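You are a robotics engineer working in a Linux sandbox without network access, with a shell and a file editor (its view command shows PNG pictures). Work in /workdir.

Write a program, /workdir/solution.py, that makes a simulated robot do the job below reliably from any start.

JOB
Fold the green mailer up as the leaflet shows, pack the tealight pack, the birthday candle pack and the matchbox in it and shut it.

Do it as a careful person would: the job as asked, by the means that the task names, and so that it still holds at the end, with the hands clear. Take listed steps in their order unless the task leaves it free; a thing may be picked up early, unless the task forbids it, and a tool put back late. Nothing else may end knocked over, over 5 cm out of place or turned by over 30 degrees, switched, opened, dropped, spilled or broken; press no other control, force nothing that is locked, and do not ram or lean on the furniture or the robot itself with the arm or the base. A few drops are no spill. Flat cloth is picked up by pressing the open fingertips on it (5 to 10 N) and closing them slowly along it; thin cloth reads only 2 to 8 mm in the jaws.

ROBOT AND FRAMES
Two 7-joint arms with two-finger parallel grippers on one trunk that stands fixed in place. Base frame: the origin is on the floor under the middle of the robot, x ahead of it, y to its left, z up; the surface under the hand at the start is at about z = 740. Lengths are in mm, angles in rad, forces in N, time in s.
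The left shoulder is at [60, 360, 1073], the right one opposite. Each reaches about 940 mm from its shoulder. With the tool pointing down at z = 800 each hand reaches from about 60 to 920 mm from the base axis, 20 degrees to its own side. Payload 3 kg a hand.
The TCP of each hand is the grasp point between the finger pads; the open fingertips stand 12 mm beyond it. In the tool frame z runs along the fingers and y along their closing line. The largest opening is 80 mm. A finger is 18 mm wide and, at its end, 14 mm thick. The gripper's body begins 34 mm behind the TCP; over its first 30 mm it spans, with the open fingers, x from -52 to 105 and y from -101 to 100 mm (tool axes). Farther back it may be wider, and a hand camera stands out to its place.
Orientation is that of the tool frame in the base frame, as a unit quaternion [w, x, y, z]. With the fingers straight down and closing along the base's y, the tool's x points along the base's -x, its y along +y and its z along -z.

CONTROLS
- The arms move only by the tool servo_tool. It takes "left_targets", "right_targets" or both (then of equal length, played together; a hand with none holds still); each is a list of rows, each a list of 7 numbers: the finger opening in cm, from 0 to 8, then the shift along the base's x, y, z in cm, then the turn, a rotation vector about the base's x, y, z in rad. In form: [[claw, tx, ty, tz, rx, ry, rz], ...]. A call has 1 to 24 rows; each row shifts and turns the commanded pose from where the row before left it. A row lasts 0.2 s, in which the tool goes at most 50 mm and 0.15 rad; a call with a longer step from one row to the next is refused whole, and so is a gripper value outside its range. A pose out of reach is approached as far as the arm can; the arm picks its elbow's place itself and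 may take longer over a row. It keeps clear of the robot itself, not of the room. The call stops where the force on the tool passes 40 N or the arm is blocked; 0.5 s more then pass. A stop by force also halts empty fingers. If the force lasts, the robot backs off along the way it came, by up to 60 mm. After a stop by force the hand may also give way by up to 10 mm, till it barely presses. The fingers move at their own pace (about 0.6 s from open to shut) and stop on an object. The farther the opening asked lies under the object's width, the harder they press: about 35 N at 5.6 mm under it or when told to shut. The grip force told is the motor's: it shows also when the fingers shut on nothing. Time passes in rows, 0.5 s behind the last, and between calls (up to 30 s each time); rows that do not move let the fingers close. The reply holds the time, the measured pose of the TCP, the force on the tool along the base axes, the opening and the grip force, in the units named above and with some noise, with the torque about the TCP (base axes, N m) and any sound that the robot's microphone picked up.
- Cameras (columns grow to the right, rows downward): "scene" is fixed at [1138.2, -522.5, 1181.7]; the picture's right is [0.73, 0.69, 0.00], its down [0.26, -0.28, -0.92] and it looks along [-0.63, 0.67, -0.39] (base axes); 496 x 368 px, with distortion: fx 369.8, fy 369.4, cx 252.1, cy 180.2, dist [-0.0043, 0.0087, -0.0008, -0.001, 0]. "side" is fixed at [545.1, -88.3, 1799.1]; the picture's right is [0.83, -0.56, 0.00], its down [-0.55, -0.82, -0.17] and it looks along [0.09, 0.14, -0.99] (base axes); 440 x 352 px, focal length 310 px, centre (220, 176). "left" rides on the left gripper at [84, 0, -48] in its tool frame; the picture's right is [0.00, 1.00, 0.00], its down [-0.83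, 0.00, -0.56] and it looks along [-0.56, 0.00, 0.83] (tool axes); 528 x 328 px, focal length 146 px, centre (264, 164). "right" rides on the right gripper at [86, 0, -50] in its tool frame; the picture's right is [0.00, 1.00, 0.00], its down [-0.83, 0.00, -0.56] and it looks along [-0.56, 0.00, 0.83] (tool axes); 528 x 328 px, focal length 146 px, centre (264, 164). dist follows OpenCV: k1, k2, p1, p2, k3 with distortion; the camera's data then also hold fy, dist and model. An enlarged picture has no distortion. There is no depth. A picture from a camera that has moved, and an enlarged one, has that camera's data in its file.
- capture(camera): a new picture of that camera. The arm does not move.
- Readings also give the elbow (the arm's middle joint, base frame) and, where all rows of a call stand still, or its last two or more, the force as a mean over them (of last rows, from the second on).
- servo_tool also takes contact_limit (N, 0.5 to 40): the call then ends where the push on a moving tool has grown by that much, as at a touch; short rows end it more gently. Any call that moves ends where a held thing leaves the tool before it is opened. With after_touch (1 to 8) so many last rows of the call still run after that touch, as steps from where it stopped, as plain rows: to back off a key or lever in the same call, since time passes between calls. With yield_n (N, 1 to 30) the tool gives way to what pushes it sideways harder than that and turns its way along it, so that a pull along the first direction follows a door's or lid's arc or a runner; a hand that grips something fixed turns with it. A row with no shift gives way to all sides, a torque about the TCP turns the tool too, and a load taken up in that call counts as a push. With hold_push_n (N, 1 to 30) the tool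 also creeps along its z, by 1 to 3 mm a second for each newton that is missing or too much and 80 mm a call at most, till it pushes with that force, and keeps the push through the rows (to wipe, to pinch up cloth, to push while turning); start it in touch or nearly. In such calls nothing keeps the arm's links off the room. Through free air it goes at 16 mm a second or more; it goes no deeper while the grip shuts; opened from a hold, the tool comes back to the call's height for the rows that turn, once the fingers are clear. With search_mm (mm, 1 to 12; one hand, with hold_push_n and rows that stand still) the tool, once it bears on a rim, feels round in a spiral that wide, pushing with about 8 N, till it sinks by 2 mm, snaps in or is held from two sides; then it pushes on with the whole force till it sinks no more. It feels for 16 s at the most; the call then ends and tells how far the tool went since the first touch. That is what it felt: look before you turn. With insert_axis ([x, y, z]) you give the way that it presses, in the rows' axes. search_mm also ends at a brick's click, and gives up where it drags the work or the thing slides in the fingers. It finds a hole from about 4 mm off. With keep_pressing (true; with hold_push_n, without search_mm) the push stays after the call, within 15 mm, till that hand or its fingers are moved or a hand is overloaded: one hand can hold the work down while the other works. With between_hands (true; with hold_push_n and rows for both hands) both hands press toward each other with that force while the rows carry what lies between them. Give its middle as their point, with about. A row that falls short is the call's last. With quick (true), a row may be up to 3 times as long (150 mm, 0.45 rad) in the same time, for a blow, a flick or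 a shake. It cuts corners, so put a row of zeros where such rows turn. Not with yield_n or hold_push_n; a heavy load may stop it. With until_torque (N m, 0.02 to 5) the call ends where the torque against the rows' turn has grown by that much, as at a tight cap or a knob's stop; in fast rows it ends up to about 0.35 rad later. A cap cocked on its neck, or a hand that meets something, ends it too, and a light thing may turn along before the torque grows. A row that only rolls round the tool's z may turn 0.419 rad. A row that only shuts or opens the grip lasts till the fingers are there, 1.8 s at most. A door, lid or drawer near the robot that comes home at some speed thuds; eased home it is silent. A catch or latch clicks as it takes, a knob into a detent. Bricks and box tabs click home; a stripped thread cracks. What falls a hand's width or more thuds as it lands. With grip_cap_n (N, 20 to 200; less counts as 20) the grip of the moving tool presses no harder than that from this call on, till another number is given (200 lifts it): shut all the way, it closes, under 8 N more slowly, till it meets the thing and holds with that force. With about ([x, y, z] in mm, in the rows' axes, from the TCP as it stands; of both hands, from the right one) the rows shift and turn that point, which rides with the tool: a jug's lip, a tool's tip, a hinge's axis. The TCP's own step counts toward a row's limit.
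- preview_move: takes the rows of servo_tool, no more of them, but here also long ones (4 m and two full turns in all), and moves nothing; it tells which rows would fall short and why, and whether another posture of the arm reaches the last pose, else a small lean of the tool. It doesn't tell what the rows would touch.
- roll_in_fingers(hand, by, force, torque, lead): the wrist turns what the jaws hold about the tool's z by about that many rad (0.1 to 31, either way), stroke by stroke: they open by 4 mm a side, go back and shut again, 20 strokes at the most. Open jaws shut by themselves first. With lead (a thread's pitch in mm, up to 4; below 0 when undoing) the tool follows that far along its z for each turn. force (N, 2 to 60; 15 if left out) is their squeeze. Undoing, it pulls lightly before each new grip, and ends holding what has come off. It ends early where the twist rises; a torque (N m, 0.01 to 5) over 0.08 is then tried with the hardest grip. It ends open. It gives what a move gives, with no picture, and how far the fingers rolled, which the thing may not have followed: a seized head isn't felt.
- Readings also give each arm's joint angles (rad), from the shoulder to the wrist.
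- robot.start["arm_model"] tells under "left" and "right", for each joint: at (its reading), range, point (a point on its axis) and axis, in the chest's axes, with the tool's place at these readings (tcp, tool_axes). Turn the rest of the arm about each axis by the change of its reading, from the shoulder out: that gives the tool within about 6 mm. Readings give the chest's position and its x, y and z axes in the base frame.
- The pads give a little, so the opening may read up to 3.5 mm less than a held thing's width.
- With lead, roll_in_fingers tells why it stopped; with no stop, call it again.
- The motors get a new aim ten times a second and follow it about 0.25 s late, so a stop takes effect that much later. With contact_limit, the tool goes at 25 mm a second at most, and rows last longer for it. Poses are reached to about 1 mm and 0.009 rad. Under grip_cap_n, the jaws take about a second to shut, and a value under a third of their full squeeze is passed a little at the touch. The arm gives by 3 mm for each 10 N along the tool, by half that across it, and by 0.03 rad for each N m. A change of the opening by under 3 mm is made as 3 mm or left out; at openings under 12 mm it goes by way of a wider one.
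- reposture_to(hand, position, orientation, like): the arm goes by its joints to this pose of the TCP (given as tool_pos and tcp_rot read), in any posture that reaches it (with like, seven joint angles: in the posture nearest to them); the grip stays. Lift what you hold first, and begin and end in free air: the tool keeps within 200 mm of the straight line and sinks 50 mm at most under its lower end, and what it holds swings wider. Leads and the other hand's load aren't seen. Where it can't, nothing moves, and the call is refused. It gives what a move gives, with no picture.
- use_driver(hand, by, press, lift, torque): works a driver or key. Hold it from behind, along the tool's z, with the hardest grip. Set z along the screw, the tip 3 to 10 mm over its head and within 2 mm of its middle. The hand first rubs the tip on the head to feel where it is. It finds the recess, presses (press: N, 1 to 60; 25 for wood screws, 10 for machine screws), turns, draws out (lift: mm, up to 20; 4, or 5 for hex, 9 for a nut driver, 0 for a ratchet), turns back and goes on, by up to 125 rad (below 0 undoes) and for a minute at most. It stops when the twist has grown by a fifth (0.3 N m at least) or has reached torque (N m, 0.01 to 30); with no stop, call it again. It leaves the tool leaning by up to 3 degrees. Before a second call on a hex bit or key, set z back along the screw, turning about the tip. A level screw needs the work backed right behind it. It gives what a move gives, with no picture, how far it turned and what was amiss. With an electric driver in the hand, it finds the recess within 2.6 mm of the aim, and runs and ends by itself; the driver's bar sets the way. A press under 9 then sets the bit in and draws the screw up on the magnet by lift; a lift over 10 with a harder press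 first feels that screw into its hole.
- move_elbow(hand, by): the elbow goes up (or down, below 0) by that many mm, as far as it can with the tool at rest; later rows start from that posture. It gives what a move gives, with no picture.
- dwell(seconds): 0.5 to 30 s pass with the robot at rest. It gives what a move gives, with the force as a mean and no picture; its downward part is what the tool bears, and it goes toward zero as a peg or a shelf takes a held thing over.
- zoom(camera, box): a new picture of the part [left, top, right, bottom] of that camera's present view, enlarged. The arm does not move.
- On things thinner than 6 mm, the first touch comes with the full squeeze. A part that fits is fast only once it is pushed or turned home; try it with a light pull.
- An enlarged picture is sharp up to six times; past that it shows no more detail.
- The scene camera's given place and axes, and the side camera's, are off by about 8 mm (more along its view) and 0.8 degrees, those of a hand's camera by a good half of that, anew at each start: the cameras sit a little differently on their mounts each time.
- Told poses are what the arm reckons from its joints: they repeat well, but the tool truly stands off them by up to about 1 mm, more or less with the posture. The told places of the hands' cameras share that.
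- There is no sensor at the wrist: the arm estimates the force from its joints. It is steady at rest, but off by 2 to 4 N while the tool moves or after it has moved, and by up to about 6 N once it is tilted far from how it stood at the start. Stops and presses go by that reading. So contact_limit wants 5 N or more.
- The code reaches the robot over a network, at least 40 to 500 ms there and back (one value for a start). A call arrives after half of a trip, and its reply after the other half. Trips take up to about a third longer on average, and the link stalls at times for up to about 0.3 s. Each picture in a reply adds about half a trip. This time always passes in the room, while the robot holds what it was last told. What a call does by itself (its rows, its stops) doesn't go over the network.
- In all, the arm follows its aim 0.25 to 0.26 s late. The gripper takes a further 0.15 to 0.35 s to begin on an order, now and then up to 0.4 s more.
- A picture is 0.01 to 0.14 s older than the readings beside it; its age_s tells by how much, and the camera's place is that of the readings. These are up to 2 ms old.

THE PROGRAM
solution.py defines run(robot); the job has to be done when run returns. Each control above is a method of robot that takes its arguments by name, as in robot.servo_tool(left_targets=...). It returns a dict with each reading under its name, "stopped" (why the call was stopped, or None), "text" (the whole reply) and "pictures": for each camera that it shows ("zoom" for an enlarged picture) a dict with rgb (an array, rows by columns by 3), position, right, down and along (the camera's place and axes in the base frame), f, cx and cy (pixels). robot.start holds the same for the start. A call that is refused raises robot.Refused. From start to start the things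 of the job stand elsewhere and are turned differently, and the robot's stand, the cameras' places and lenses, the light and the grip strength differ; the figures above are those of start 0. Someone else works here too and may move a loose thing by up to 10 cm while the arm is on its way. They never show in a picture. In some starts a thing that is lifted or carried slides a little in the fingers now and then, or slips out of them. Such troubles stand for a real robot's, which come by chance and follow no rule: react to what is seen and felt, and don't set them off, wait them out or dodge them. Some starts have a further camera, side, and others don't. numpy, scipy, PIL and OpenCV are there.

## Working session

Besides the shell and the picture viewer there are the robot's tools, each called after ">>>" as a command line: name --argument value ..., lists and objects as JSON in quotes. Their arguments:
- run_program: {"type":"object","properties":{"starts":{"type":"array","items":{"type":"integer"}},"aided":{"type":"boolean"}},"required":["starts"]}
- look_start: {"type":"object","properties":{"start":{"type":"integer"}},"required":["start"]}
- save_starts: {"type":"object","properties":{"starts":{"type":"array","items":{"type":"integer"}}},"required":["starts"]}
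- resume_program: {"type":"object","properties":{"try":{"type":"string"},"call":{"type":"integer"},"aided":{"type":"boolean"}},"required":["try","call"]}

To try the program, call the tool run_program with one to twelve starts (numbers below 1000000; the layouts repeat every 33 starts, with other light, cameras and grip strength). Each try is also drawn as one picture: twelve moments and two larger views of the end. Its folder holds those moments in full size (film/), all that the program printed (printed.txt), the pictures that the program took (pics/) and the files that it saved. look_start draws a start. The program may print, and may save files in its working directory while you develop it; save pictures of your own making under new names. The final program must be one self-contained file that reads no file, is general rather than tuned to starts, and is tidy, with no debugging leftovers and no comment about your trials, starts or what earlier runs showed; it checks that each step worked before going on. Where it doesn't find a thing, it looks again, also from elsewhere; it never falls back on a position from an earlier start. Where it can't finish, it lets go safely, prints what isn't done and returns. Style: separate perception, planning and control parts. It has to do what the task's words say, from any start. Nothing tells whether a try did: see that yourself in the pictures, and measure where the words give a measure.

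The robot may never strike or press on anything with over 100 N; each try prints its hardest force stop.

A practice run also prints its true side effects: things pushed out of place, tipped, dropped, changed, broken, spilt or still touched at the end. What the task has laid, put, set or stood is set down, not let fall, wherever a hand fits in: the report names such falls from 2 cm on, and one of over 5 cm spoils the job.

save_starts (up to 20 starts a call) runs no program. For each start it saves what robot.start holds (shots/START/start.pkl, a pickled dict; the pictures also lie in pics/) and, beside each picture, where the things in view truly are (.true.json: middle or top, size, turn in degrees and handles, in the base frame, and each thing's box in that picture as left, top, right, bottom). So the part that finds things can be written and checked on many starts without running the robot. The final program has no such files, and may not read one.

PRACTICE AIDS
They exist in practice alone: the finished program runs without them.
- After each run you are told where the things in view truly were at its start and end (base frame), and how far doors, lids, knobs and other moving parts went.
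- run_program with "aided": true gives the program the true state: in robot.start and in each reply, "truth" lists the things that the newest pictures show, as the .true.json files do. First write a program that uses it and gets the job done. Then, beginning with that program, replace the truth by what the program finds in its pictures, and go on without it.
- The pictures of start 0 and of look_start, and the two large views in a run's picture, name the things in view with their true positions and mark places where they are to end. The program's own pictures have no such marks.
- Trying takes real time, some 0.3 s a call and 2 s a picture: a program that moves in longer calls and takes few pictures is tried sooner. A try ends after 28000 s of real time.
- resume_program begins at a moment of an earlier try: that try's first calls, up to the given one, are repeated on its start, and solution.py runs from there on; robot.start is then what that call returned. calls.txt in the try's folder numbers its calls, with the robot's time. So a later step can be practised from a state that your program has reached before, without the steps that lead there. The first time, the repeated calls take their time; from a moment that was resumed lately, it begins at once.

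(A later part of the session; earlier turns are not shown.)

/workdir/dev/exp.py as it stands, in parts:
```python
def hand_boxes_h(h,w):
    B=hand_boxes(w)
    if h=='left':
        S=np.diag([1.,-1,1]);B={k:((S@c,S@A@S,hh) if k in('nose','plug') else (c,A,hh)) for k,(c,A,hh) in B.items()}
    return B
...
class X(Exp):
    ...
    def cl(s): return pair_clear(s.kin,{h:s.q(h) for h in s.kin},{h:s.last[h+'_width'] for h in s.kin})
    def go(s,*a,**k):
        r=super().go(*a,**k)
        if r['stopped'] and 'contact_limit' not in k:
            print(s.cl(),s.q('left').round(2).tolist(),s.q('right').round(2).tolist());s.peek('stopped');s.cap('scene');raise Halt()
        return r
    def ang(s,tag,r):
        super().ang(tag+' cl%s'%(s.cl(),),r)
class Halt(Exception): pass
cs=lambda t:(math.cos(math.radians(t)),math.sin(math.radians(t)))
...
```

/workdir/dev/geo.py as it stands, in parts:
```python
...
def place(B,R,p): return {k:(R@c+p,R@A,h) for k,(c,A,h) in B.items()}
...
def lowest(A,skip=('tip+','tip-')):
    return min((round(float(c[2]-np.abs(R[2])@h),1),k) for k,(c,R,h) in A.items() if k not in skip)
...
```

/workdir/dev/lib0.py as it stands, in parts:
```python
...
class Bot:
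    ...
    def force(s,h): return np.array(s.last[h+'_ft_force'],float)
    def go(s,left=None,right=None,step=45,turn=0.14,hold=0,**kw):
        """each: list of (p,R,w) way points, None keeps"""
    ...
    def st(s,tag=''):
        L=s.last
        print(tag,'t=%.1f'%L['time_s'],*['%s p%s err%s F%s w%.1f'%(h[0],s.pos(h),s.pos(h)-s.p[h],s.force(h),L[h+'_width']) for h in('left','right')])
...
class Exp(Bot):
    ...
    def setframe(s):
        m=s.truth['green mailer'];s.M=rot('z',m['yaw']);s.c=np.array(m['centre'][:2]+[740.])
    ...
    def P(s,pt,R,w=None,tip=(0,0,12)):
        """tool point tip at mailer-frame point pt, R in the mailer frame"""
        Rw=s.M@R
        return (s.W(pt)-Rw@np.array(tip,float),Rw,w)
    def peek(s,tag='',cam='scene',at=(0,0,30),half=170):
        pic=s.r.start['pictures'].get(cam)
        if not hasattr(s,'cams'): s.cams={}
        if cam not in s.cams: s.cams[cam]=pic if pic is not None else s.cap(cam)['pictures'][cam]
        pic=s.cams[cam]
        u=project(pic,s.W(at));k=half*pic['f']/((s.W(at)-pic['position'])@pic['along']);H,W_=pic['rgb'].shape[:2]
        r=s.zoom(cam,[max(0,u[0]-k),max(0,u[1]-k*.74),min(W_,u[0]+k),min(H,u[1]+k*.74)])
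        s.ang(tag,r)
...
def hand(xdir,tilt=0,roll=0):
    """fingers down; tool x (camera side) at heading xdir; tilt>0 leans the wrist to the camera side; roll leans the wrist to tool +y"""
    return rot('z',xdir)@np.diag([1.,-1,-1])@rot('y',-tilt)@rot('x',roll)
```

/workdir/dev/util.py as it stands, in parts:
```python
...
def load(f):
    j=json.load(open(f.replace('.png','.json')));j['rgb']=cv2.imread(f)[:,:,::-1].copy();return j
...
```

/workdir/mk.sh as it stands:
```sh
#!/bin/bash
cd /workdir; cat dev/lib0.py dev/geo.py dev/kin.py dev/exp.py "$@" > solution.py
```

View /workdir/start0/pics/000_scene.png

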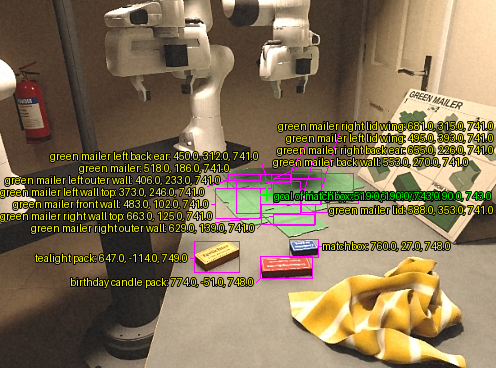

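```bash
cd /workdir; for f in e5 e6 e7; do echo "## $f"; cat dev/$f.py; done; ls runs; cat runs/016_start0/printed.txt | cut -c1-260; cat runs/005_start0/printed.txt | cut -c1-260; ls runs/005_start0
```

```text
## e5
def main(b):
    RH=hand(270,-38);th=(-9,0,12)
    tip=(-9,0,12);x=0;w=60
    RP=lambda t:hand(270,t)
    pk=lambda t:b.peek(t,at=(0,-70,30),half=130)
    b.go(left=b.P((0,15,100),RH,60,th),right=b.P((x,-135,100),RP(0),w,tip));print(b.cl(),b.q('left'))
    b.go(left=b.P((0,15,15),RH,60,th),right=b.P((x,-130,10),RP(0),w,tip));print(b.cl())
    b.go(left=b.P((0,15,-2),RH,60,th),right=b.P((x,-130,-0.5),RP(0),w,tip),step=5,hold=2);b.st()
    b.go(right=b.P((x,-119,-0.5),RP(0),w,tip),step=3,hold=2);pk('pushed')
    def at(a,pitch,dig=3.5,over=2):
        c,s=cs(a)
        return b.P((x,-59-(64-dig)*c-1.5*s,1.5+(64-dig)*s-1.5*c),RP(pitch),w,(-9,0,12-over))
    for a in (10,20,30,45,60):
        b.go(right=[at(t,min(t*1.5,35),over=t/6) for t in (a-7,a-3,a)],hold=1);pk('a%d'%a)
    b.go(right=at(75,35,0,12));pk('a75')
    b.go(right=[at(a,35,-2,12) for a in (60,45,30)],hold=1);pk('rel')
## e6
def main(b):
    RH=hand(270,-38);th=(-9,0,12)
    RP=lambda f:hand(180,0,-f)
    tip=(0,54,12);x=25
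    b.go(left=b.P((-25,15,100),RH,60,th),right=b.P((x,-135,100),RP(0),80,tip))
    b.go(left=b.P((-25,15,15),RH,60,th),right=b.P((x,-130,10),RP(0),80,tip))
    b.go(left=b.P((-25,15,-6),RH,60,th),step=5,hold=2);b.st()
    for k in range(2):
        b.go(right=[b.P((x,-130,z),RP(0),80,tip) for z in (15,20,30,40,20,10)]);b.st('air')
    b.go(right=b.P((x,-130,-0.5),RP(0),80,tip),step=5)
    b.go(right=b.P((x,-120,-0.5),RP(0),80,tip),step=3,hold=2)
    def at(a,dig,over,f):
        c,s=cs(a)
        return b.P((x,-59-(64.3-dig)*c-1.5*s,1.5+(64.3-dig)*s-1.5*c),RP(f),80,(0,54,12-over))
    path=lambda a:at(a,np.interp(a,[0,25,45],[3.3,3,1]),np.interp(a,[0,25,40,60],[0,0.5,3,11]),np.interp(a,[0,6,40,60,90],[0,0,18,20,0]))
    for a in list(range(1,12))+list(range(12,61,3)):
        r=b.go(right=path(a));print(a,'L',b.M.T@b.force('left'),b.M.T@(b.pos('left')-b.p['left']),r['left_torque'],'R',b.M.T@b.force('right'),b.M.T@(b.pos('right')-b.p['right']))
        if a%15==0: b.peek('',at=(0,-70,30),half=130)
## e7
def main(b):
    b.quiet=True
    go=lambda **k:Bot.go(b,**k)
    RP=lambda f:hand(180,0,-f)
    tip=(0,54,12);x=20
    def at(a,dig,over,f):
        c,s=cs(a)
        return b.P((x,-59-(64.3-dig)*c-1.5*s,1.5+(64.3-dig)*s-1.5*c),RP(f),80,(0,54,12-over))
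    go(left=b.P((-25,15,100),hand(270,-38),60),right=b.P((x,-135,100),RP(0),80,tip))
    def look():
        r=b.zoom('scene',[200,150,370,290]);b.setframe()
    for name,RH,th,w in (('tilt',hand(270,-38),(-9,0,12),60),('flat',hand(270,0),(0,0,12),60)):
      for n in (12,22):
        out=[]
        for mode in ('slide','lift','lift','slide','lift'):
            look()
            go(left=b.P((-35,25,12),RH,w,th),right=b.P((x,-130,10),RP(0),80,tip))
            go(left=b.P((-35,25,3.5),RH,w,th),right=b.P((x,-130,0),RP(0),80,tip),step=4)
            r=go(left=b.P((-35,25,3-n*.3),RH,w,th),step=1.5,hold=1)
            f=b.force('left')[2]
            if r['stopped']: out.append('press!')
            else:
                r=go(right=b.P((x,-120,0),RP(0),80,tip),step=3)
                if r['stopped']: out.append('push!')
                else:
                    r=go(right=b.P((x,-111,0),RP(0),80,tip),step=2) if mode=='slide' else go(right=[at(a,3.3,0,0) for a in (2,4,6,8,10)])
                    out.append('%s%s(%.0f,%.0f)'%(mode,'!'+r['stopped'][11:22] if r['stopped'] else '',f,(b.M.T@b.force('right'))[1]))
            go(right=b.P((x,-135,15),RP(0),80,tip))
            go(left=b.P((-35,25,12),RH,w,th))
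        print(name,n,out,b.cl())
        look();go(left=b.P((-35,25,2),RH,w,th),step=2);p=b.p['left']+np.array([518,186,740])-b.c
        go(left=(p,None,None),step=8);go(left=(p+[0,0,15],None,None))
002_start0
003_start0
004_start0
005_start0
006_start0
007_start0
008_start0
009_start0
010_start0
011_start0
012_start0
013_start0
014_start0
015_start0
016_start0
[-4.4  0.7 13.9]
pushed cl(110, 97, (30.9, 'cam', 'palm3')) |  | box (array([0., 0., 1.]), -23.0, 0) | FL [-3.6 -0.7 13.4] FR [-0.  -7.9  5.5]
a15 cl(127, 106, (36.5, 'cam', 'palm3')) | F=11 | box (array([0.5, 1.3, 1. ]), -22.0, 0) | FL [-2.8  0.8 13.6] FR [ 2.1 -3.7 -1.7]
a30 cl(147, 102, (39.1, 'cam', 'palm2')) |  | box (array([0.1, 2.2, 1. ]), -22.0, 0) | FL [-3.   1.8 13. ] FR [ 1.   0.3 -0.6]
a45 cl(154, 101, (39.0, 'cam', 'palm2')) |  | box (array([0.1, 2.2, 1. ]), -22.0, 0) | FL [-3.4  2.  13.6] FR [ 0.6 -1.4 -0.7]
a60 cl(142, 88, (27.5, 'cam', 'palm2')) |  | box (array([0.1, 2.2, 1. ]), -22.0, 0) | FL [-2.9  1.6 13.2] FR [2.2 0.3 1.6]
STOP stopped in row 6 (right hand): the force on the tool passed its limit at 40 N (the reading
(142, 106, (39.8, 'cam', 'palm2')) [0.06, 0.51, 0.13, 2.32, 0.96, 0.74, 0.49] [0.52, 0.59, 0.18, 2.24, -0.1, 0.17, 1.17]
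stopped cl(142, 106, (39.8, 'cam', 'palm2')) |  | box (array([0.1, 2.2, 1. ]), -22.0, 0) | FL [ 0.1 -0.2 -0.9] FR [2.4 0.7 0.2]
 t=6.4 l p[531.6 218.7 758. ] err[-0.5 -0.4  4.1] F[-4.  -0.1  9.8] w0.0 r p[418.8  28.1 753.1] err[ 0.3 -0.2  0.3] F[-0.1  0.   0. ] w80.0
-126 [-0.4 -0.7  0.7] [-3.6 -1.7  9.9] [ -29.3 -180.4   13. ]
-124 [ 0.3 -0.4 -0.8] [-3.4 -1.7  9.9] [ -29.6 -178.7   13. ]
-123 [-0.  -1.5  1.4] [-3.4 -1.7  9.6] [ -29.5 -178.1   12.8]
-122 [-0.5 -2.4 -0.3] [-3.2 -1.5  9.7] [ -29.4 -177.7   12.9]
-121 [ 0.2 -3.6  0. ] [-2.1 -0.1  9.3] [ -29.5 -176.5   13. ]
-120 [-0.8 -4.2  0.3] [-1.9  0.1  9.4] [ -29.2 -176.3   12.9]
pushed |  | box (array([0.5, 1.3, 1. ]), -23.0, 0) | FL [-1.9  0.1  9.4] FR [-0.8 -4.2  0.3]
a10 | F=6 | box (array([0.1, 2.2, 2. ]), -23.0, 0) | FL [-2.3  0.5  9.9] FR [ 0.8 -2.9 -2.3]
a20 | B=2 F=10 | box (array([0.1, 2.2, 4. ]), -23.0, 2) | FL [-2.4  1.6 11.3] FR [ 0.5 -5.7 -2.4]
a40 | B=2 F=28 lo=1 ro=1 | box (array([1.2, 4.9, 4. ]), -24.0, 2) | FL [-1.   5.3  9.7] FR [ 0.1 -8.   0.7]
a60 | F=54 lo=1 ro=1 | box (array([1.2, 4.9, 1. ]), -24.0, 0) | FL [0.1 5.7 7.6] FR [ 1.1 -7.1  4.3]
rel | F=24 lo=1 ro=1 | box (array([0.7, 3.5, 1. ]), -24.0, 0) | FL [-1.2  3.7  8.2] FR [ 2.1  0.  -0.1]
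calls.txt
film
film.png
pics
printed.txt
solution.py
```

```bash
cd /workdir; cat dev/util.py mont.py; cat start0/pics/000_scene.json; ls start0 start0/pics pics shots/0 shots/0/pics; python3 - <<'E'
import json
t=json.load(open('shots/0/pics/000_scene.true.json'))
for x in (t if isinstance(t,list) else t['things']): print(x)
E
```

```text
import json,cv2,numpy as np
def load(f):
    j=json.load(open(f.replace('.png','.json')));j['rgb']=cv2.imread(f)[:,:,::-1].copy();return j
def project(pic,P):
    d=np.array(P,float)-np.array(pic['position'])
    z=d@np.array(pic['along'])
    return np.stack([pic['cx']+pic['f']*(d@np.array(pic['right']))/z,pic['cy']+pic['f']*(d@np.array(pic['down']))/z],-1)
def ortho(pic,c,yaw,x0,x1,y0,y1,z,s=2):
    X,Y=np.meshgrid(np.arange(x0,x1,1/s),np.arange(y1,y0,-1/s));a=np.radians(yaw)
    P=np.stack([c[0]+X*np.cos(a)-Y*np.sin(a),c[1]+X*np.sin(a)+Y*np.cos(a),X*0+z],-1)
    u=project(pic,P).astype(np.float32)-0.5
    return cv2.remap(pic['rgb'],u[...,0],u[...,1],cv2.INTER_CUBIC)
import sys,cv2,numpy as np
def mont(files,out,cols=4,w=400,labels=None):
    ims=[]
    for i,f in enumerate(files):
        im=cv2.imread(f) if isinstance(f,str) else f
        if im is None: im=np.zeros((300,400,3),np.uint8)
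        h=int(im.shape[0]*w/im.shape[1]); im=cv2.resize(im,(w,h),interpolation=cv2.INTER_AREA if w<im.shape[1] else cv2.INTER_CUBIC)
        lab=labels[i] if labels else ('/'.join(f.split('/')[-3:]) if isinstance(f,str) else str(i))
        cv2.putText(im,lab,(3,12),cv2.FONT_HERSHEY_SIMPLEX,0.4,(0,255,255),1)
        ims.append(im)
    H=max(i.shape[0] for i in ims)
    ims=[np.vstack([i,np.zeros((H-i.shape[0],w,3),np.uint8)]) for i in ims]
    while len(ims)%cols: ims.append(np.zeros((H,w,3),np.uint8))
    cv2.imwrite(out,np.vstack([np.hstack(ims[i:i+cols]) for i in range(0,len(ims),cols)]))
if __name__=='__main__':
    mont(sys.argv[4:],sys.argv[1],int(sys.argv[2]),int(sys.argv[3]))
{"position": [1138.2, -522.5, 1181.7], "right": [0.7267, 0.6869, 0.0], "down": [0.2645, -0.2798, -0.9229], "along": [-0.634, 0.6707, -0.385], "f": 369.8, "cx": 252.1, "cy": 180.2, "fy": 369.4, "dist": [-0.0043, 0.0087, -0.0008, -0.001, 0], "model": "radial", "age_s": 0.024}pics:

shots/0:
pics
start.pkl

shots/0/pics:
000_left.json
000_left.png
000_left.true.json
000_right.json
000_right.png
000_right.true.json
000_scene.json
000_scene.png
000_scene.true.json
000_side.json
000_side.png
000_side.true.json

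start0:
pics

start0/pics:
000_left.json
000_left.png
000_right.json
000_right.png
000_scene.json
000_scene.png
000_side.json
000_side.png
{'name': 'green mailer', 'centre': [518.0, 186.0, 741.0], 'size': [176.0, 118.0, 3.0], 'yaw': -23.0, 'tilt': 0, 'foot_top_z': [740.0, 743.0], 'box': [236, 181, 300, 213]}
{'name': 'tealight pack', 'centre': [647.0, -114.0, 749.0], 'size': [82.0, 42.0, 19.0], 'yaw': 82.0, 'tilt': 0, 'foot_top_z': [740.0, 759.0], 'box': [194, 241, 239, 272]}
{'name': 'green mailer inside', 'top': [519.0, 190.0, 743.0], 'size': [132.0, 91.0], 'yaw': -23.0}
{'name': 'birthday candle pack', 'centre': [774.0, -51.0, 748.0], 'size': [95.0, 40.0, 17.0], 'yaw': -132.0, 'tilt': 0, 'foot_top_z': [740.0, 757.0], 'box': [260, 256, 312, 278]}
{'name': 'matchbox', 'centre': [760.0, 27.0, 748.0], 'size': [53.0, 36.0, 16.0], 'yaw': -127.0, 'tilt': 0, 'foot_top_z': [740.0, 756.0], 'box': [289, 239, 318, 257]}
{'name': 'green mailer back wall', 'centre': [553.0, 270.0, 741.0], 'moves': 'turns', 'axis': [0.92, -0.39, 0.0], 'pivot': [541.0, 240.0, 741.0], 'now': -0.0, 'shut_open': [90.0, 0.0], 'box': [273, 178, 321, 204]}
{'name': 'green mailer left back ear', 'centre': [450.0, 312.0, 741.0], 'handles': [[429.0, 316.0, 741.0]], 'moves': 'turns', 'axis': [0.39, 0.92, 0.0], 'pivot': [475.0, 304.0, 741.0], 'now': 0.0, 'shut_open': [90.0, 0.0], 'box': [265, 174, 290, 182]}
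{'name': 'green mailer lid', 'centre': [588.0, 353.0, 741.0], 'moves': 'turns', 'axis': [0.92, -0.39, 0.0], 'pivot': [566.0, 300.0, 741.0], 'now': -0.0, 'shut_open': [90.0, 0.0], 'box': [291, 173, 353, 198]}
{'name': 'green mailer right back ear', 'centre': [655.0, 226.0, 741.0], 'handles': [[673.0, 215.0, 741.0]], 'moves': 'turns', 'axis': [-0.39, -0.92, 0.0], 'pivot': [632.0, 238.0, 741.0], 'now': 0.0, 'shut_open': [90.0, 0.0], 'box': [301, 199, 327, 212]}
{'name': 'green mailer left outer wall', 'centre': [406.0, 233.0, 741.0], 'moves': 'turns', 'axis': [0.39, 0.92, 0.0], 'pivot': [436.0, 220.0, 741.0], 'now': -0.0, 'shut_open': [90.0, 0.0], 'box': [227, 174, 271, 188]}
{'name': 'green mailer left lid wing', 'centre': [495.0, 393.0, 741.0], 'handles': [[477.0, 413.0, 741.0]], 'moves': 'turns', 'axis': [0.39, 0.92, 0.0], 'pivot': [516.0, 381.0, 741.0], 'now': 0.0, 'shut_open': [90.0, 0.0], 'box': [291, 169, 321, 179]}
{'name': 'green mailer right outer wall', 'centre': [629.0, 139.0, 741.0], 'moves': 'turns', 'axis': [-0.39, -0.92, 0.0], 'pivot': [599.0, 152.0, 741.0], 'now': -0.0, 'shut_open': [90.0, 0.0], 'box': [261, 204, 315, 224]}
{'name': 'green mailer right lid wing', 'centre': [681.0, 315.0, 741.0], 'handles': [[708.0, 317.0, 741.0]], 'moves': 'turns', 'axis': [-0.39, -0.92, 0.0], 'pivot': [658.0, 322.0, 741.0], 'now': 0.0, 'shut_open': [90.0, 0.0], 'box': [320, 191, 358, 203]}
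{'name': 'green mailer left wall top', 'centre': [373.0, 246.0, 741.0], 'moves': 'turns', 'axis': [0.39, 0.92, 0.0], 'pivot': [376.0, 245.0, 741.0], 'now': 0.0, 'shut_open': [90.0, 0.0], 'box': [228, 174, 260, 180]}
{'name': 'green mailer front wall', 'centre': [483.0, 102.0, 741.0], 'moves': 'turns', 'axis': [-0.92, 0.39, 0.0], 'pivot': [495.0, 131.0, 741.0], 'now': 0.0, 'shut_open': [90.0, 0.0], 'box': [215, 188, 260, 218]}
{'name': 'green mailer right wall top', 'centre': [663.0, 125.0, 741.0], 'moves': 'turns', 'axis': [-0.39, -0.92, 0.0], 'pivot': [659.0, 127.0, 741.0], 'now': 0.0, 'shut_open': [90.0, 0.0], 'box': [273, 214, 314, 225]}
```

```bash
cd /workdir; cat > dev/e8.py <<'E'
def main(b):
    RH=hand(180,15);th=(0,0,12)
    RP=lambda f:hand(0,0,f)       # tool +y = mailer -y ; roll>0 leans wrist to -y
    W=40;x=50
    pk=lambda t:b.peek(t,at=(0,-70,30),half=130)
    def hold(y,n):
        b.go(left=b.P((-60,y,12),RH,0,th));b.go(left=b.P((-60,y,6),RH,0,th),step=4)
        b.go(left=b.P((-60,y,4.5-n*.33),RH,0,th),step=1.5);print(b.force('left'))
    tip=(0,W/2,12)
    b.go(left=b.P((-60,-35,100),RH,0,th),right=b.P((x,-135,100),RP(6),W,tip));print(b.cl())
    b.go(left=b.P((-60,-35,15),RH,0,th),right=b.P((x,-130,10),RP(6),W,tip));print(b.cl())
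    hold(-35,13)
    b.go(right=b.P((x,-130,1.5),RP(6),W,tip),step=3,hold=2);b.st()
    b.go(right=b.P((x,-119,1.5),RP(6),W,tip),step=3,hold=2);pk('pushed')
    def at(a,dig,over,f):
        c,s=cs(a)
        return b.P((x,-59-(64.3-dig)*c-1.5*s,1.5+(64.3-dig)*s-1.5*c),RP(f),W,(0,W/2,12-over))
    path=lambda a:at(a,np.interp(a,[0,25,45],[4.5,4.5,3]),np.interp(a,[0,10,25,45],[-1.5,0,1,3]),np.interp(a,[0,6,40],[6,6,15]))
    for a in (15,30,45):
        b.go(right=[path(t) for t in range(a-12,a+1,3)]);pk('a%d'%a)
E
./mk.sh dev/e8.py
```

```text
(no output)
```

>>> run_program --starts '[0]' --aided true

```text
start 0: the program ran to its end; ended at 18 s after 14 calls; force stops 0; side effects: parcel is still touched; picture: runs/017_start0/film.png
truly, at the start (base frame, mm): green mailer middle [518.0, 186.0, 741.0], turned -23.0 degrees; tealight pack middle [647.0, -114.0, 749.0], turned 82.0 degrees; green mailer inside top [519.0, 190.0, 743.0], turned -23.0 degrees; birthday candle pack middle [774.0, -51.0, 748.0], turned -132.0 degrees; matchbox middle [760.0, 27.0, 748.0], turned -127.0 degrees; green mailer back wall middle [553.0, 270.0, 741.0], turned to -0.0 degrees (shut 90.0, open 0.0); green mailer left back ear middle [450.0, 312.0, 741.0], turned to 0.0 degrees (shut 90.0, open 0.0); green mailer lid middle [588.0, 353.0, 741.0], turned to -0.0 degrees (shut 90.0, open 0.0); green mailer right back ear middle [655.0, 226.0, 741.0], turned to 0.0 degrees (shut 90.0, open 0.0); green mailer left outer wall middle [406.0, 233.0, 741.0], turned to -0.0 degrees (shut 90.0, open 0.0); green mailer left lid wing middle [495.0, 393.0, 741.0], turned to 0.0 degrees (shut 90.0, open 0.0); green mailer right outer wall middle [629.0, 139.0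, 741.0], turned to -0.0 degrees (shut 90.0, open 0.0); green mailer right lid wing middle [681.0, 315.0, 741.0], turned to 0.0 degrees (shut 90.0, open 0.0); green mailer left wall top middle [373.0, 246.0, 741.0], turned to 0.0 degrees (shut 90.0, open 0.0); green mailer front wall middle [483.0, 102.0, 741.0], turned to 0.0 degrees (shut 90.0, open 0.0); green mailer right wall top middle [663.0, 125.0, 741.0], turned to 0.0 degrees (shut 90.0, open 0.0)
truly, at the end (base frame, mm): green mailer middle [518.0, 189.0, 741.0], turned -21.0 degrees; tealight pack middle [647.0, -114.0, 749.0], turned 82.0 degrees; green mailer inside top [519.0, 193.0, 743.0], turned -21.0 degrees; birthday candle pack middle [774.0, -51.0, 748.0], turned -132.0 degrees; matchbox middle [760.0, 27.0, 748.0], turned -127.0 degrees; green mailer left outer wall middle [405.0, 232.0, 742.0], turned to 0.0 degrees (shut 90.0, open 0.0); green mailer front wall middle [485.0, 104.0, 742.0], turned to 0.0 degrees (shut 90.0, open 0.0); green mailer left front ear middle [382.0, 144.0, 742.0], turned to 0.0 degrees (shut 90.0, open 0.0); green mailer right front ear middle [590.0, 65.0, 742.0], turned to 0.0 degrees (shut 90.0, open 0.0); green mailer left wall top middle [371.0, 245.0, 742.0], turned to -0.0 degrees (shut 90.0, open 0.0); green mailer right outer wall middle [631.0, 146.0, 742.0], turned to -0.0 degrees (shut 90.0, open 0.0); green mailer left back ear middle [446.0, 313.0, 742.0], turned to 0.0 degrees (shut 90.0, open 0.0); green mailer left inner wall middle [338.0, 257.0, 742.0], turned to -0.0 degrees (shut 90.0, open 0.0); green mailer back wall middle [550.0, 275.0, 742.0], turned to -0.0 degrees (shut 90.0, open 0.0); green mailer right wall top middle [664.0, 133.0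, 741.0], turned to 0.0 degrees (shut 90.0, open 0.0); green mailer right inner wall middle [697.0, 121.0, 742.0], turned to -0.0 degrees (shut 90.0, open 0.0)
truly, parts that move: green mailer back wall turns from 90 (shut) to 0 (open) degrees: -0 at the start, -0 to -0 on the way, -0 at the end; green mailer left back ear turns from 90 (shut) to 0 (open) degrees: 0 at the start, 0 to 0 on the way, 0 at the end; green mailer lid turns from 90 (shut) to 0 (open) degrees: -0 at the start, -0 to -0 on the way, -0 at the end; green mailer right back ear turns from 90 (shut) to 0 (open) degrees: 0 at the start, 0 to 0 on the way, 0 at the end; green mailer left outer wall turns from 90 (shut) to 0 (open) degrees: -0 at the start, -0 to -0 on the way, 0 at the end; green mailer left lid wing turns from 90 (shut) to 0 (open) degrees: 0 at the start, 0 to 0 on the way, 0 at the end; green mailer right outer wall turns from 90 (shut) to 0 (open) degrees: -0 at the start, -0 to -0 on the way, -0 at the end; green mailer right lid wing turns from 90 (shut) to 0 (open) degrees: 0 at the start, 0 to 0 on the way, 0 at the end
(71, 42, (15.1, 'wrist', 'nose'))
(71, 41, (13.8, 'wrist', 'nose'))
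[-2.2  0.7 12.9]
 t=10.9 l p[447.3 178.8 757.1] err[1.1 0.4 5.3] F[-2.3  0.8 13.1] w0.0 r p[520.5  64.2 756.2] err[-0.   0.2  0.7] F[-0.6 -0.1  0.8] w40.0
pushed cl(62, 34, (13.1, 'wrist', 'nose')) |  | box (array([-1.2,  2.8,  1. ]), -21.0, 0) | FL [-1.5  2.2 12.9] FR [ 0.7 -3.8  2.3]
a15 cl(68, 33, (16.0, 'wrist', 'nose')) |  | box (array([-1.2,  2.8,  1. ]), -21.0, 0) | FL [-1.7  2.1 13.3] FR [-0.1 -0.1  0. ]
a30 cl(76, 34, (20.0, 'wrist', 'nose')) |  | box (array([-1.2,  2.8,  1. ]), -21.0, 0) | FL [-0.7  1.9 12.4] FR [ 0.4 -0.3 -1.2]
a45 cl(76, 32, (24.2, 'wrist', 'nose')) |  | box (array([-1.2,  2.8,  1. ]), -21.0, 0) | FL [-0.6  2.1 11.7] FR [ 1.6 -0.5  1.2]
```

```bash
cd /workdir; cat > dev/e8.py <<'E'
def main(b):
    RH=hand(270,-38);th=(-9,0,12)
    RP=lambda f:hand(0,0,f)       # tool +y = mailer -y ; roll>0 leans wrist to -y
    W=30;x=22
    pk=lambda t:b.peek(t,at=(0,-70,30),half=130)
    def hold(y,n):
        b.go(left=b.P((-22,y,12),RH,80,th));b.go(left=b.P((-22,y,4),RH,80,th),step=4)
        b.go(left=b.P((-22,y,2.2-n*.34),RH,80,th),step=1.5);print(b.force('left'))
    tip=(0,W/2,12)
    b.go(left=b.P((-22,15,100),RH,80,th),right=b.P((x,-135,100),RP(8),W,tip));print(b.cl())
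    b.go(left=b.P((-22,15,15),RH,80,th),right=b.P((x,-130,10),RP(8),W,tip));print(b.cl())
    hold(15,13)
    b.go(right=b.P((x,-130,1.2),RP(7),W,tip),step=3,hold=2);b.st()
    b.go(right=b.P((x,-119,1.2),RP(7),W,tip),step=3,hold=2);pk('pushed')
    def at(a,dig,over,f):
        c,s=cs(a)
        return b.P((x,-59-(64.3-dig)*c-1.5*s,1.5+(64.3-dig)*s-1.5*c),RP(f),W,(0,W/2,12-over))
    path=lambda a:at(a,np.interp(a,[0,25,45],[4.5,4.5,3]),np.interp(a,[0,10,25,45],[-1.2,0,1,3]),np.interp(a,[0,6,40],[7,7,15]))
    for a in (15,30,45):
        b.go(right=[path(t) for t in range(a-12,a+1,3)]);pk('a%d'%a)
E
./mk.sh dev/e8.py
```

```text
(no output)
```

>>> run_program --starts '[0]' --aided true

```text
start 0: the program ran to its end; ended at 19 s after 14 calls; force stops 0; side effects: parcel is still touched; picture: runs/018_start0/film.png
truly, at the start (base frame, mm): green mailer middle [518.0, 186.0, 741.0], turned -23.0 degrees; tealight pack middle [647.0, -114.0, 749.0], turned 82.0 degrees; green mailer inside top [519.0, 190.0, 743.0], turned -23.0 degrees; birthday candle pack middle [774.0, -51.0, 748.0], turned -132.0 degrees; matchbox middle [760.0, 27.0, 748.0], turned -127.0 degrees; green mailer back wall middle [553.0, 270.0, 741.0], turned to -0.0 degrees (shut 90.0, open 0.0); green mailer left back ear middle [450.0, 312.0, 741.0], turned to 0.0 degrees (shut 90.0, open 0.0); green mailer lid middle [588.0, 353.0, 741.0], turned to -0.0 degrees (shut 90.0, open 0.0); green mailer right back ear middle [655.0, 226.0, 741.0], turned to 0.0 degrees (shut 90.0, open 0.0); green mailer left outer wall middle [406.0, 233.0, 741.0], turned to -0.0 degrees (shut 90.0, open 0.0); green mailer left lid wing middle [495.0, 393.0, 741.0], turned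 to 0.0 degrees (shut 90.0, open 0.0); green mailer right outer wall middle [629.0, 139.0, 741.0], turned to -0.0 degrees (shut 90.0, open 0.0); green mailer right lid wing middle [681.0, 315.0, 741.0], turned to 0.0 degrees (shut 90.0, open 0.0); green mailer left wall top middle [373.0, 246.0, 741.0], turned to 0.0 degrees (shut 90.0, open 0.0); green mailer front wall middle [483.0, 102.0, 741.0], turned to 0.0 degrees (shut 90.0, open 0.0); green mailer right wall top middle [663.0, 125.0, 741.0], turned to 0.0 degrees (shut 90.0, open 0.0)
truly, at the end (base frame, mm): green mailer middle [520.0, 189.0, 741.0], turned -22.0 degrees; tealight pack middle [647.0, -114.0, 749.0], turned 82.0 degrees; green mailer inside top [521.0, 192.0, 743.0], turned -22.0 degrees; birthday candle pack middle [774.0, -51.0, 748.0], turned -132.0 degrees; matchbox middle [760.0, 27.0, 748.0], turned -127.0 degrees; green mailer front wall middle [486.0, 104.0, 741.0], turned to 0.0 degrees (shut 90.0, open 0.0); green mailer back wall middle [554.0, 274.0, 742.0], turned to 0.0 degrees (shut 90.0, open 0.0); green mailer left outer wall middle [407.0, 233.0, 742.0], turned to 0.0 degrees (shut 90.0, open 0.0); green mailer right front ear middle [590.0, 64.0, 742.0], turned to 0.0 degrees (shut 90.0, open 0.0); green mailer left back ear middle [450.0, 314.0, 742.0], turned to 0.0 degrees (shut 90.0, open 0.0); green mailer left wall top middle [374.0, 246.0, 742.0], turned to -0.0 degrees (shut 90.0, open 0.0); green mailer left front ear middle [383.0, 146.0, 742.0], turned to 0.0 degrees (shut 90.0, open 0.0); green mailer right outer wall middle [632.0, 144.0, 742.0], turned to 0.0 degrees (shut 90.0, open 0.0); green mailer right back ear middle [657.0, 232.0, 742.0], turned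 to 0.0 degrees (shut 90.0, open 0.0); green mailer lid middle [587.0, 357.0, 741.0], turned to -0.0 degrees (shut 90.0, open 0.0); green mailer left inner wall middle [341.0, 259.0, 742.0], turned to -0.0 degrees (shut 90.0, open 0.0)
truly, parts that move: green mailer back wall turns from 90 (shut) to 0 (open) degrees: -0 at the start, -0 to -0 on the way, 0 at the end; green mailer left back ear turns from 90 (shut) to 0 (open) degrees: 0 at the start, 0 to 0 on the way, 0 at the end; green mailer lid turns from 90 (shut) to 0 (open) degrees: -0 at the start, -0 to -0 on the way, -0 at the end; green mailer right back ear turns from 90 (shut) to 0 (open) degrees: 0 at the start, 0 to 0 on the way, 0 at the end; green mailer left outer wall turns from 90 (shut) to 0 (open) degrees: -0 at the start, -0 to -0 on the way, 0 at the end; green mailer left lid wing turns from 90 (shut) to 0 (open) degrees: 0 at the start, 0 to 0 on the way, 0 at the end; green mailer right outer wall turns from 90 (shut) to 0 (open) degrees: -0 at the start, -0 to -0 on the way, 0 at the end; green mailer right lid wing turns from 90 (shut) to 0 (open) degrees: 0 at the start, 0 to 0 on the way, 0 at the end
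(92, 74, (-1.8, 'cam', 'palm3'))
(88, 65, (-1.7, 'cam', 'palm3'))
[-3.6  0.4 10.8]
 t=11.1 l p[503.2 208.7 757.9] err[-0.5  0.   5.1] F[-3.2  0.1 10.4] w80.0 r p[492.4  71.1 756.3] err[-0.3  1.   1.4] F[-2.1 -0.2  2.6] w30.3
pushed cl(76, 59, (-2.9, 'cam', 'palm3')) |  | box (array([0.7, 3.5, 1. ]), -22.0, 0) | FL [-1.1  1.3  9.6] FR [ 0.4 -3.2  1.6]
a15 cl(79, 66, (-3.7, 'cam', 'palm3')) |  | box (array([0.7, 3.5, 1. ]), -22.0, 0) | FL [-1.2  0.9 10.1] FR [ 0.7  0.7 -1.1]
a30 cl(85, 61, (-1.6, 'cam', 'palm3')) |  | box (array([0.7, 3.5, 1. ]), -22.0, 0) | FL [-1.3  1.2  9.7] FR [ 0.2 -0.7 -0.4]
a45 cl(80, 48, (1.7, 'cam', 'palm2')) |  | box (array([0.7, 3.5, 1. ]), -22.0, 0) | FL [-1.1  0.8  9.9] FR [ 1.  -0.6  0.5]
```

```bash
cd /workdir; cat > dev/e9.py <<'E'
def main(b):
    RH=hand(270,-38);th=(-9,0,12)
    RP=lambda f:hand(180,0,-f)
    tip=(0,54,12);x=22
    pk=lambda t:b.peek(t,at=(0,-70,30),half=130)
    def hold(y,n):
        b.go(left=b.P((-22,y,12),RH,80,th));b.go(left=b.P((-22,y,4),RH,80,th),step=4)
        b.go(left=b.P((-22,y,2.2-n*.34),RH,80,th),step=1.5);print(b.force('left'))
    b.go(left=b.P((-22,10,100),RH,80,th),right=b.P((x,-135,100),RP(0),80,tip))
    b.go(left=b.P((-22,10,15),RH,80,th),right=b.P((x,-130,10),RP(0),80,tip))
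    hold(10,15)
    b.go(right=b.P((x,-129,0),RP(-1),80,tip),step=3)
    def at(a,dig,over,f):
        c,s=cs(a)
        return b.P((x,-59-(64.3-dig)*c-1.5*s,1.5+(64.3-dig)*s-1.5*c),RP(f),80,(0,54,12-over))
    path=lambda a:at(a,np.interp(a,[0,40],[5,3]),0,np.interp(a,[0,6,40],[-1,0,6]))
    feed=lambda P,d:(P[0]+b.M@[0,d,0],P[1],P[2])
    b.go(right=[b.P((x,-124,0),RP(-1),80,tip),b.P((x,-121,0),RP(-1),80,tip),path(0)]+[feed(path(t),t*.17) for t in range(2,43,2)],step=6);b.st();pk('a42')
    b.go(right=b.P((x,-135,45),RP(6),80,tip));pk('rel');b.setframe()
    b.go(left=b.P((-22,10,12),RH,80,th));hold(52,12);pk('rel');b.setframe()
    def at2(a):
        c,s=cs(a)
        if a<90: return at(a,0,np.interp(a,[10,20],[6,12]),np.interp(a,[10,40,60,85],[15,18,20,0]))
        return b.P((x,-59-52*c-1.5*s,1.5+52*s-1.5*c),RP(0),80,tip)
    b.go(right=b.P((x,-135,5),RP(15),80,tip))
    for top in (90,110,130,150,160):
        b.go(right=[at2(a) for a in range(10,top+1,10)]+[at2(top)],hold=3);pk('at%d'%top)
        b.go(right=[at2(a) for a in range(top,15,-10)],hold=1);pk('rel')
E
./mk.sh dev/e9.py
```

```text
(no output)
```

>>> run_program --starts '[0]' --aided true

```text
start 0: the program ran to its end; ended at 21 s after 18 calls; force stops 1, the hardest at 124 N; side effects: parcel is still touched; picture: runs/019_start0/film.png
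truly, at the start (base frame, mm): green mailer middle [518.0, 186.0, 741.0], turned -23.0 degrees; tealight pack middle [647.0, -114.0, 749.0], turned 82.0 degrees; green mailer inside top [519.0, 190.0, 743.0], turned -23.0 degrees; birthday candle pack middle [774.0, -51.0, 748.0], turned -132.0 degrees; matchbox middle [760.0, 27.0, 748.0], turned -127.0 degrees; green mailer back wall middle [553.0, 270.0, 741.0], turned to -0.0 degrees (shut 90.0, open 0.0); green mailer left back ear middle [450.0, 312.0, 741.0], turned to 0.0 degrees (shut 90.0, open 0.0); green mailer lid middle [588.0, 353.0, 741.0], turned to -0.0 degrees (shut 90.0, open 0.0); green mailer right back ear middle [655.0, 226.0, 741.0], turned to 0.0 degrees (shut 90.0, open 0.0); green mailer left outer wall middle [406.0, 233.0, 741.0], turned to -0.0 degrees (shut 90.0, open 0.0); green mailer left lid wing middle [495.0, 393.0, 741.0], turned to 0.0 degrees (shut 90.0, open 0.0); green mailer right outer wall middle [629.0, 139.0, 741.0], turned to -0.0 degrees (shut 90.0, open 0.0); green mailer right lid wing middle [681.0, 315.0, 741.0], turned to 0.0 degrees (shut 90.0, open 0.0); green mailer left wall top middle [373.0, 246.0, 741.0], turned to 0.0 degrees (shut 90.0, open 0.0); green mailer front wall middle [483.0, 102.0, 741.0], turned to 0.0 degrees (shut 90.0, open 0.0); green mailer right wall top middle [663.0, 125.0, 741.0], turned to 0.0 degrees (shut 90.0, open 0.0)
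truly, at the end (base frame, mm): green mailer middle [521.0, 191.0, 741.0], turned -22.0 degrees; tealight pack middle [647.0, -114.0, 749.0], turned 82.0 degrees; green mailer inside top [523.0, 194.0, 743.0], turned -22.0 degrees; birthday candle pack middle [774.0, -51.0, 748.0], turned -132.0 degrees; matchbox middle [760.0, 27.0, 748.0], turned -127.0 degrees; green mailer back wall middle [555.0, 276.0, 741.0], turned to -0.0 degrees (shut 90.0, open 0.0); green mailer left back ear middle [452.0, 316.0, 742.0], turned to 0.0 degrees (shut 90.0, open 0.0); green mailer front wall middle [487.0, 107.0, 749.0], turned to 14.4 degrees (shut 90.0, open 0.0); green mailer left outer wall middle [409.0, 236.0, 742.0], turned to 0.0 degrees (shut 90.0, open 0.0); green mailer lid middle [589.0, 359.0, 741.0], turned to 0.0 degrees (shut 90.0, open 0.0); green mailer right front ear middle [591.0, 66.0, 749.0], turned to 0.0 degrees (shut 90.0, open 0.0); green mailer right back ear middle [658.0, 233.0, 742.0], turned to 0.0 degrees (shut 90.0, open 0.0); green mailer left wall top middle [376.0, 249.0, 742.0], turned to -0.0 degrees (shut 90.0, open 0.0); green mailer right outer wall middle [633.0, 145.0, 742.0], turned to 0.0 degrees (shut 90.0, open 0.0); green mailer left lid wing middle [495.0, 397.0, 742.0], turned to 0.0 degrees (shut 90.0, open 0.0); green mailer left front ear middle [385.0, 149.0, 749.0], turned to 0.0 degrees (shut 90.0, open 0.0)
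truly, parts that move: green mailer back wall turns from 90 (shut) to 0 (open) degrees: -0 at the start, -0 to -0 on the way, -0 at the end; green mailer left back ear turns from 90 (shut) to 0 (open) degrees: 0 at the start, 0 to 0 on the way, 0 at the end; green mailer lid turns from 90 (shut) to 0 (open) degrees: -0 at the start, -0 to -0 on the way, 0 at the end; green mailer right back ear turns from 90 (shut) to 0 (open) degrees: 0 at the start, 0 to 0 on the way, 0 at the end; green mailer left outer wall turns from 90 (shut) to 0 (open) degrees: -0 at the start, -0 to -0 on the way, 0 at the end; green mailer left lid wing turns from 90 (shut) to 0 (open) degrees: 0 at the start, 0 to 0 on the way, 0 at the end; green mailer right outer wall turns from 90 (shut) to 0 (open) degrees: -0 at the start, -0 to -0 on the way, 0 at the end; green mailer right lid wing turns from 90 (shut) to 0 (open) degrees: 0 at the start, 0 to 0 on the way, 0 at the end
[-5.6  0.8 17.3]
 t=14.1 l p[504.  206.7 758. ] err[2.2 2.6 5.9] F[-0.4  5.8 14.2] w80.0 r p[478.4  32.2 788.5] err[ 0.1 -4.   0.8] F[ -0.9 -11.5   3.1] w78.5
a42 cl(116, 80, (21.8, 'cam', 'palm2')) | F=39 | box (array([0.8, 5.8, 1. ]), -22.0, 0) | FL [-2.6  5.2 14.2] FR [  3.7 -10.9   3.1]
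rel cl(148, 105, (54.5, 'cam', 'palm2')) | F=14 | box (array([1.2, 4.9, 1. ]), -22.0, 0) | FL [-3.7  5.2 15.8] FR [ 0.8 -1.4 -0.6]
[-4.8  0.1 14.7]
rel cl(193, 145, (97.9, 'cam', 'palm2')) | F=14 | box (array([0., 0., 1.]), -22.0, 0) | FL [-4.5 -1.7 14.7] FR [ 2.4 -1.   0.8]
STOP stopped in row 2 (right hand): the force on the tool passed its limit at 124 N (the readin
(209, 162, (101.7, 'cam', 'palm2')) [0.0, 0.55, 0.08, 2.23, 0.87, 0.81, 0.5] [0.48, 0.57, 0.2, 2.29, -0.1, 0.12, 1.14]
stopped cl(209, 162, (101.7, 'cam', 'palm2')) | F=14 | box (array([-0.4,  0.9,  1. ]), -22.0, 0) | FL [-0.5 -0.2 -1.3] FR [0.5 0.9 0.8]
```

```bash
cd /workdir; python3 - <<'E'
s=open('dev/exp.py').read()
s=s.replace("""    def go(s,*a,**k):
        r=super().go(*a,**k)""","""    def go(s,*a,**k):
        for h in('left','right'):
            v=k.get(h)
            for t in ([] if v is None else [v] if isinstance(v,tuple) else v):
                if t[0] is None or len(t)<2 or t[1] is None: continue
                B=place(hand_boxes_h(h,t[2] if len(t)>2 and t[2] is not None else s.w[h]),t[1],t[0])
                if lowest(B,())[0]<740-6 or lowest(B)[0]<741: print('TABLE',h,lowest(B,()),lowest(B));raise Halt()
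        r=super().go(*a,**k)""")
open('dev/exp.py','w').write(s)
s=open('dev/e9.py').read()
s=s.replace("np.interp(a,[10,40,60,85],[15,18,20,0])","np.interp(a,[10,40,60,85],[0,10,15,0])").replace("b.P((x,-135,5),RP(15),80,tip)","b.P((x,-135,5),RP(0),80,tip)")
open('dev/e9.py','w').write(s)
E
./mk.sh dev/e9.py
```

```text
(no output)
```

>>> run_program --starts '[0]' --aided true

```text
start 0: the program ran to its end; ended at 11 s after 9 calls; force stops 1, the hardest at 40 N; side effects: parcel is still touched; picture: runs/020_start0/film.png
truly, at the start (base frame, mm): green mailer middle [518.0, 186.0, 741.0], turned -23.0 degrees; tealight pack middle [647.0, -114.0, 749.0], turned 82.0 degrees; green mailer inside top [519.0, 190.0, 743.0], turned -23.0 degrees; birthday candle pack middle [774.0, -51.0, 748.0], turned -132.0 degrees; matchbox middle [760.0, 27.0, 748.0], turned -127.0 degrees; green mailer back wall middle [553.0, 270.0, 741.0], turned to -0.0 degrees (shut 90.0, open 0.0); green mailer left back ear middle [450.0, 312.0, 741.0], turned to 0.0 degrees (shut 90.0, open 0.0); green mailer lid middle [588.0, 353.0, 741.0], turned to -0.0 degrees (shut 90.0, open 0.0); green mailer right back ear middle [655.0, 226.0, 741.0], turned to 0.0 degrees (shut 90.0, open 0.0); green mailer left outer wall middle [406.0, 233.0, 741.0], turned to -0.0 degrees (shut 90.0, open 0.0); green mailer left lid wing middle [495.0, 393.0, 741.0], turned to 0.0 degrees (shut 90.0, open 0.0); green mailer right outer wall middle [629.0, 139.0, 741.0], turned to -0.0 degrees (shut 90.0, open 0.0); green mailer right lid wing middle [681.0, 315.0, 741.0], turned to 0.0 degrees (shut 90.0, open 0.0); green mailer left wall top middle [373.0, 246.0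, 741.0], turned to 0.0 degrees (shut 90.0, open 0.0); green mailer front wall middle [483.0, 102.0, 741.0], turned to 0.0 degrees (shut 90.0, open 0.0); green mailer right wall top middle [663.0, 125.0, 741.0], turned to 0.0 degrees (shut 90.0, open 0.0)
truly, at the end (base frame, mm): green mailer middle [519.0, 189.0, 741.0], turned -22.0 degrees; tealight pack middle [647.0, -114.0, 749.0], turned 82.0 degrees; green mailer inside top [521.0, 192.0, 743.0], turned -22.0 degrees; birthday candle pack middle [774.0, -51.0, 748.0], turned -132.0 degrees; matchbox middle [760.0, 27.0, 748.0], turned -127.0 degrees; green mailer back wall middle [554.0, 273.0, 741.0], turned to -0.0 degrees (shut 90.0, open 0.0); green mailer front wall middle [484.0, 104.0, 742.0], turned to 0.0 degrees (shut 90.0, open 0.0); green mailer left outer wall middle [407.0, 235.0, 742.0], turned to 0.0 degrees (shut 90.0, open 0.0); green mailer left back ear middle [451.0, 314.0, 742.0], turned to 0.0 degrees (shut 90.0, open 0.0); green mailer right front ear middle [587.0, 63.0, 742.0], turned to 0.0 degrees (shut 90.0, open 0.0); green mailer left front ear middle [382.0, 148.0, 742.0], turned to 0.0 degrees (shut 90.0, open 0.0); green mailer left wall top middle [374.0, 249.0, 742.0], turned to 0.0 degrees (shut 90.0, open 0.0); green mailer right outer wall middle [631.0, 142.0, 742.0], turned to 0.0 degrees (shut 90.0, open 0.0); green mailer right back ear middle [656.0, 229.0, 742.0], turned to 0.0 degrees (shut 90.0, open 0.0); green mailer left inner wall middle [342.0, 262.0, 742.0], turned to 0.0 degrees (shut 90.0, open 0.0); green mailer lid middle [588.0, 356.0, 741.0], turned to 0.0 degrees (shut 90.0, open 0.0)
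truly, parts that move: green mailer back wall turns from 90 (shut) to 0 (open) degrees: -0 at the start, -0 to -0 on the way, -0 at the end; green mailer left back ear turns from 90 (shut) to 0 (open) degrees: 0 at the start, 0 to 0 on the way, 0 at the end; green mailer lid turns from 90 (shut) to 0 (open) degrees: -0 at the start, -0 to -0 on the way, 0 at the end; green mailer right back ear turns from 90 (shut) to 0 (open) degrees: 0 at the start, 0 to 0 on the way, 0 at the end; green mailer left outer wall turns from 90 (shut) to 0 (open) degrees: -0 at the start, -0 to -0 on the way, 0 at the end; green mailer left lid wing turns from 90 (shut) to 0 (open) degrees: 0 at the start, 0 to 0 on the way, 0 at the end; green mailer right outer wall turns from 90 (shut) to 0 (open) degrees: -0 at the start, -0 to -0 on the way, 0 at the end; green mailer right lid wing turns from 90 (shut) to 0 (open) degrees: 0 at the start, 0 to 0 on the way, 0 at the end
[-5.9  1.1 16.7]
STOP stopped in row 4 (left hand): the force on the tool passed its limit at 40 N (the readings
(108, 94, (30.5, 'cam', 'palm3')) [0.05, 0.53, 0.13, 2.27, 0.93, 0.75, 0.52] [0.63, 0.61, 0.1, 2.14, -0.17, 0.42, 1.27]
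stopped cl(108, 94, (30.5, 'cam', 'palm3')) |  | box (array([-0.3,  3.2,  1. ]), -22.0, 0) | FL [-0.8  0.5 -1. ] FR [-0.2 -0.3  0.2]
```

```bash
cd /workdir; cat runs/020_start0/calls.txt | cut -c1-420; grep -h "^STOP" runs/*/printed.txt | cut -c1-400; grep -h "stopped" runs/*/calls.txt | cut -c1-300 | head -20
```

```text
1 2.7 s servo_tool
2 3.9 s servo_tool
3 4.8 s servo_tool
4 5.8 s servo_tool
5 7.4 s servo_tool
6 8.8 s servo_tool
7 10.2 s servo_tool
8 10.3 s zoom
9 10.5 s capture
STOP stopped in row 3 (left hand): the force on the tool changed by as much as was asked; the commanded pose now lies on the row's line, as far along as the tool got
STOP stopped in row 5 (right hand): the force on the tool changed by as much as was asked; the commanded pose now lies on the row's line, as far along as the tool got
STOP stopped in row 7 (left hand): the force on the tool passed its limit at 40 N (the readings are from after the stop); the commanded pose is now the measured one
STOP stopped in row 2 (left hand): the force on the tool passed its limit at 40 N (the readings are from after the stop); the commanded pose is now the measured one
STOP stopped in row 3 (left hand): the force on the tool passed its limit at 40 N (the readings are from after the stop); the commanded pose is now the measured one
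STOP stopped in row 1 (left hand): the force on the tool passed its limit at 40 N (the readings are from after the stop); the commanded pose is now the measured one
STOP stopped in row 6 (left hand): the force on the tool passed its limit at 40 N (the readings are from after the stop); the commanded pose is now the measured one
STOP stopped in row 6 (left hand): the force on the tool passed its limit at 48 N (the readings are from after the stop); the commanded pose is now the measured one
STOP stopped in row 5 (left hand): the force on the tool passed its limit at 42 N (the readings are from after the stop); the commanded pose is now the measured one
STOP stopped in row 5 (left hand): the force on the tool passed its limit at 40 N (the readings are from after the stop); the commanded pose is now the measured one
STOP stopped in row 6 (right hand): the force on the tool passed its limit at 40 N (the reading
STOP stopped in row 2 (right hand): the force on the tool passed its limit at 124 N (the readin
STOP stopped in row 4 (left hand): the force on the tool passed its limit at 40 N (the readings
```

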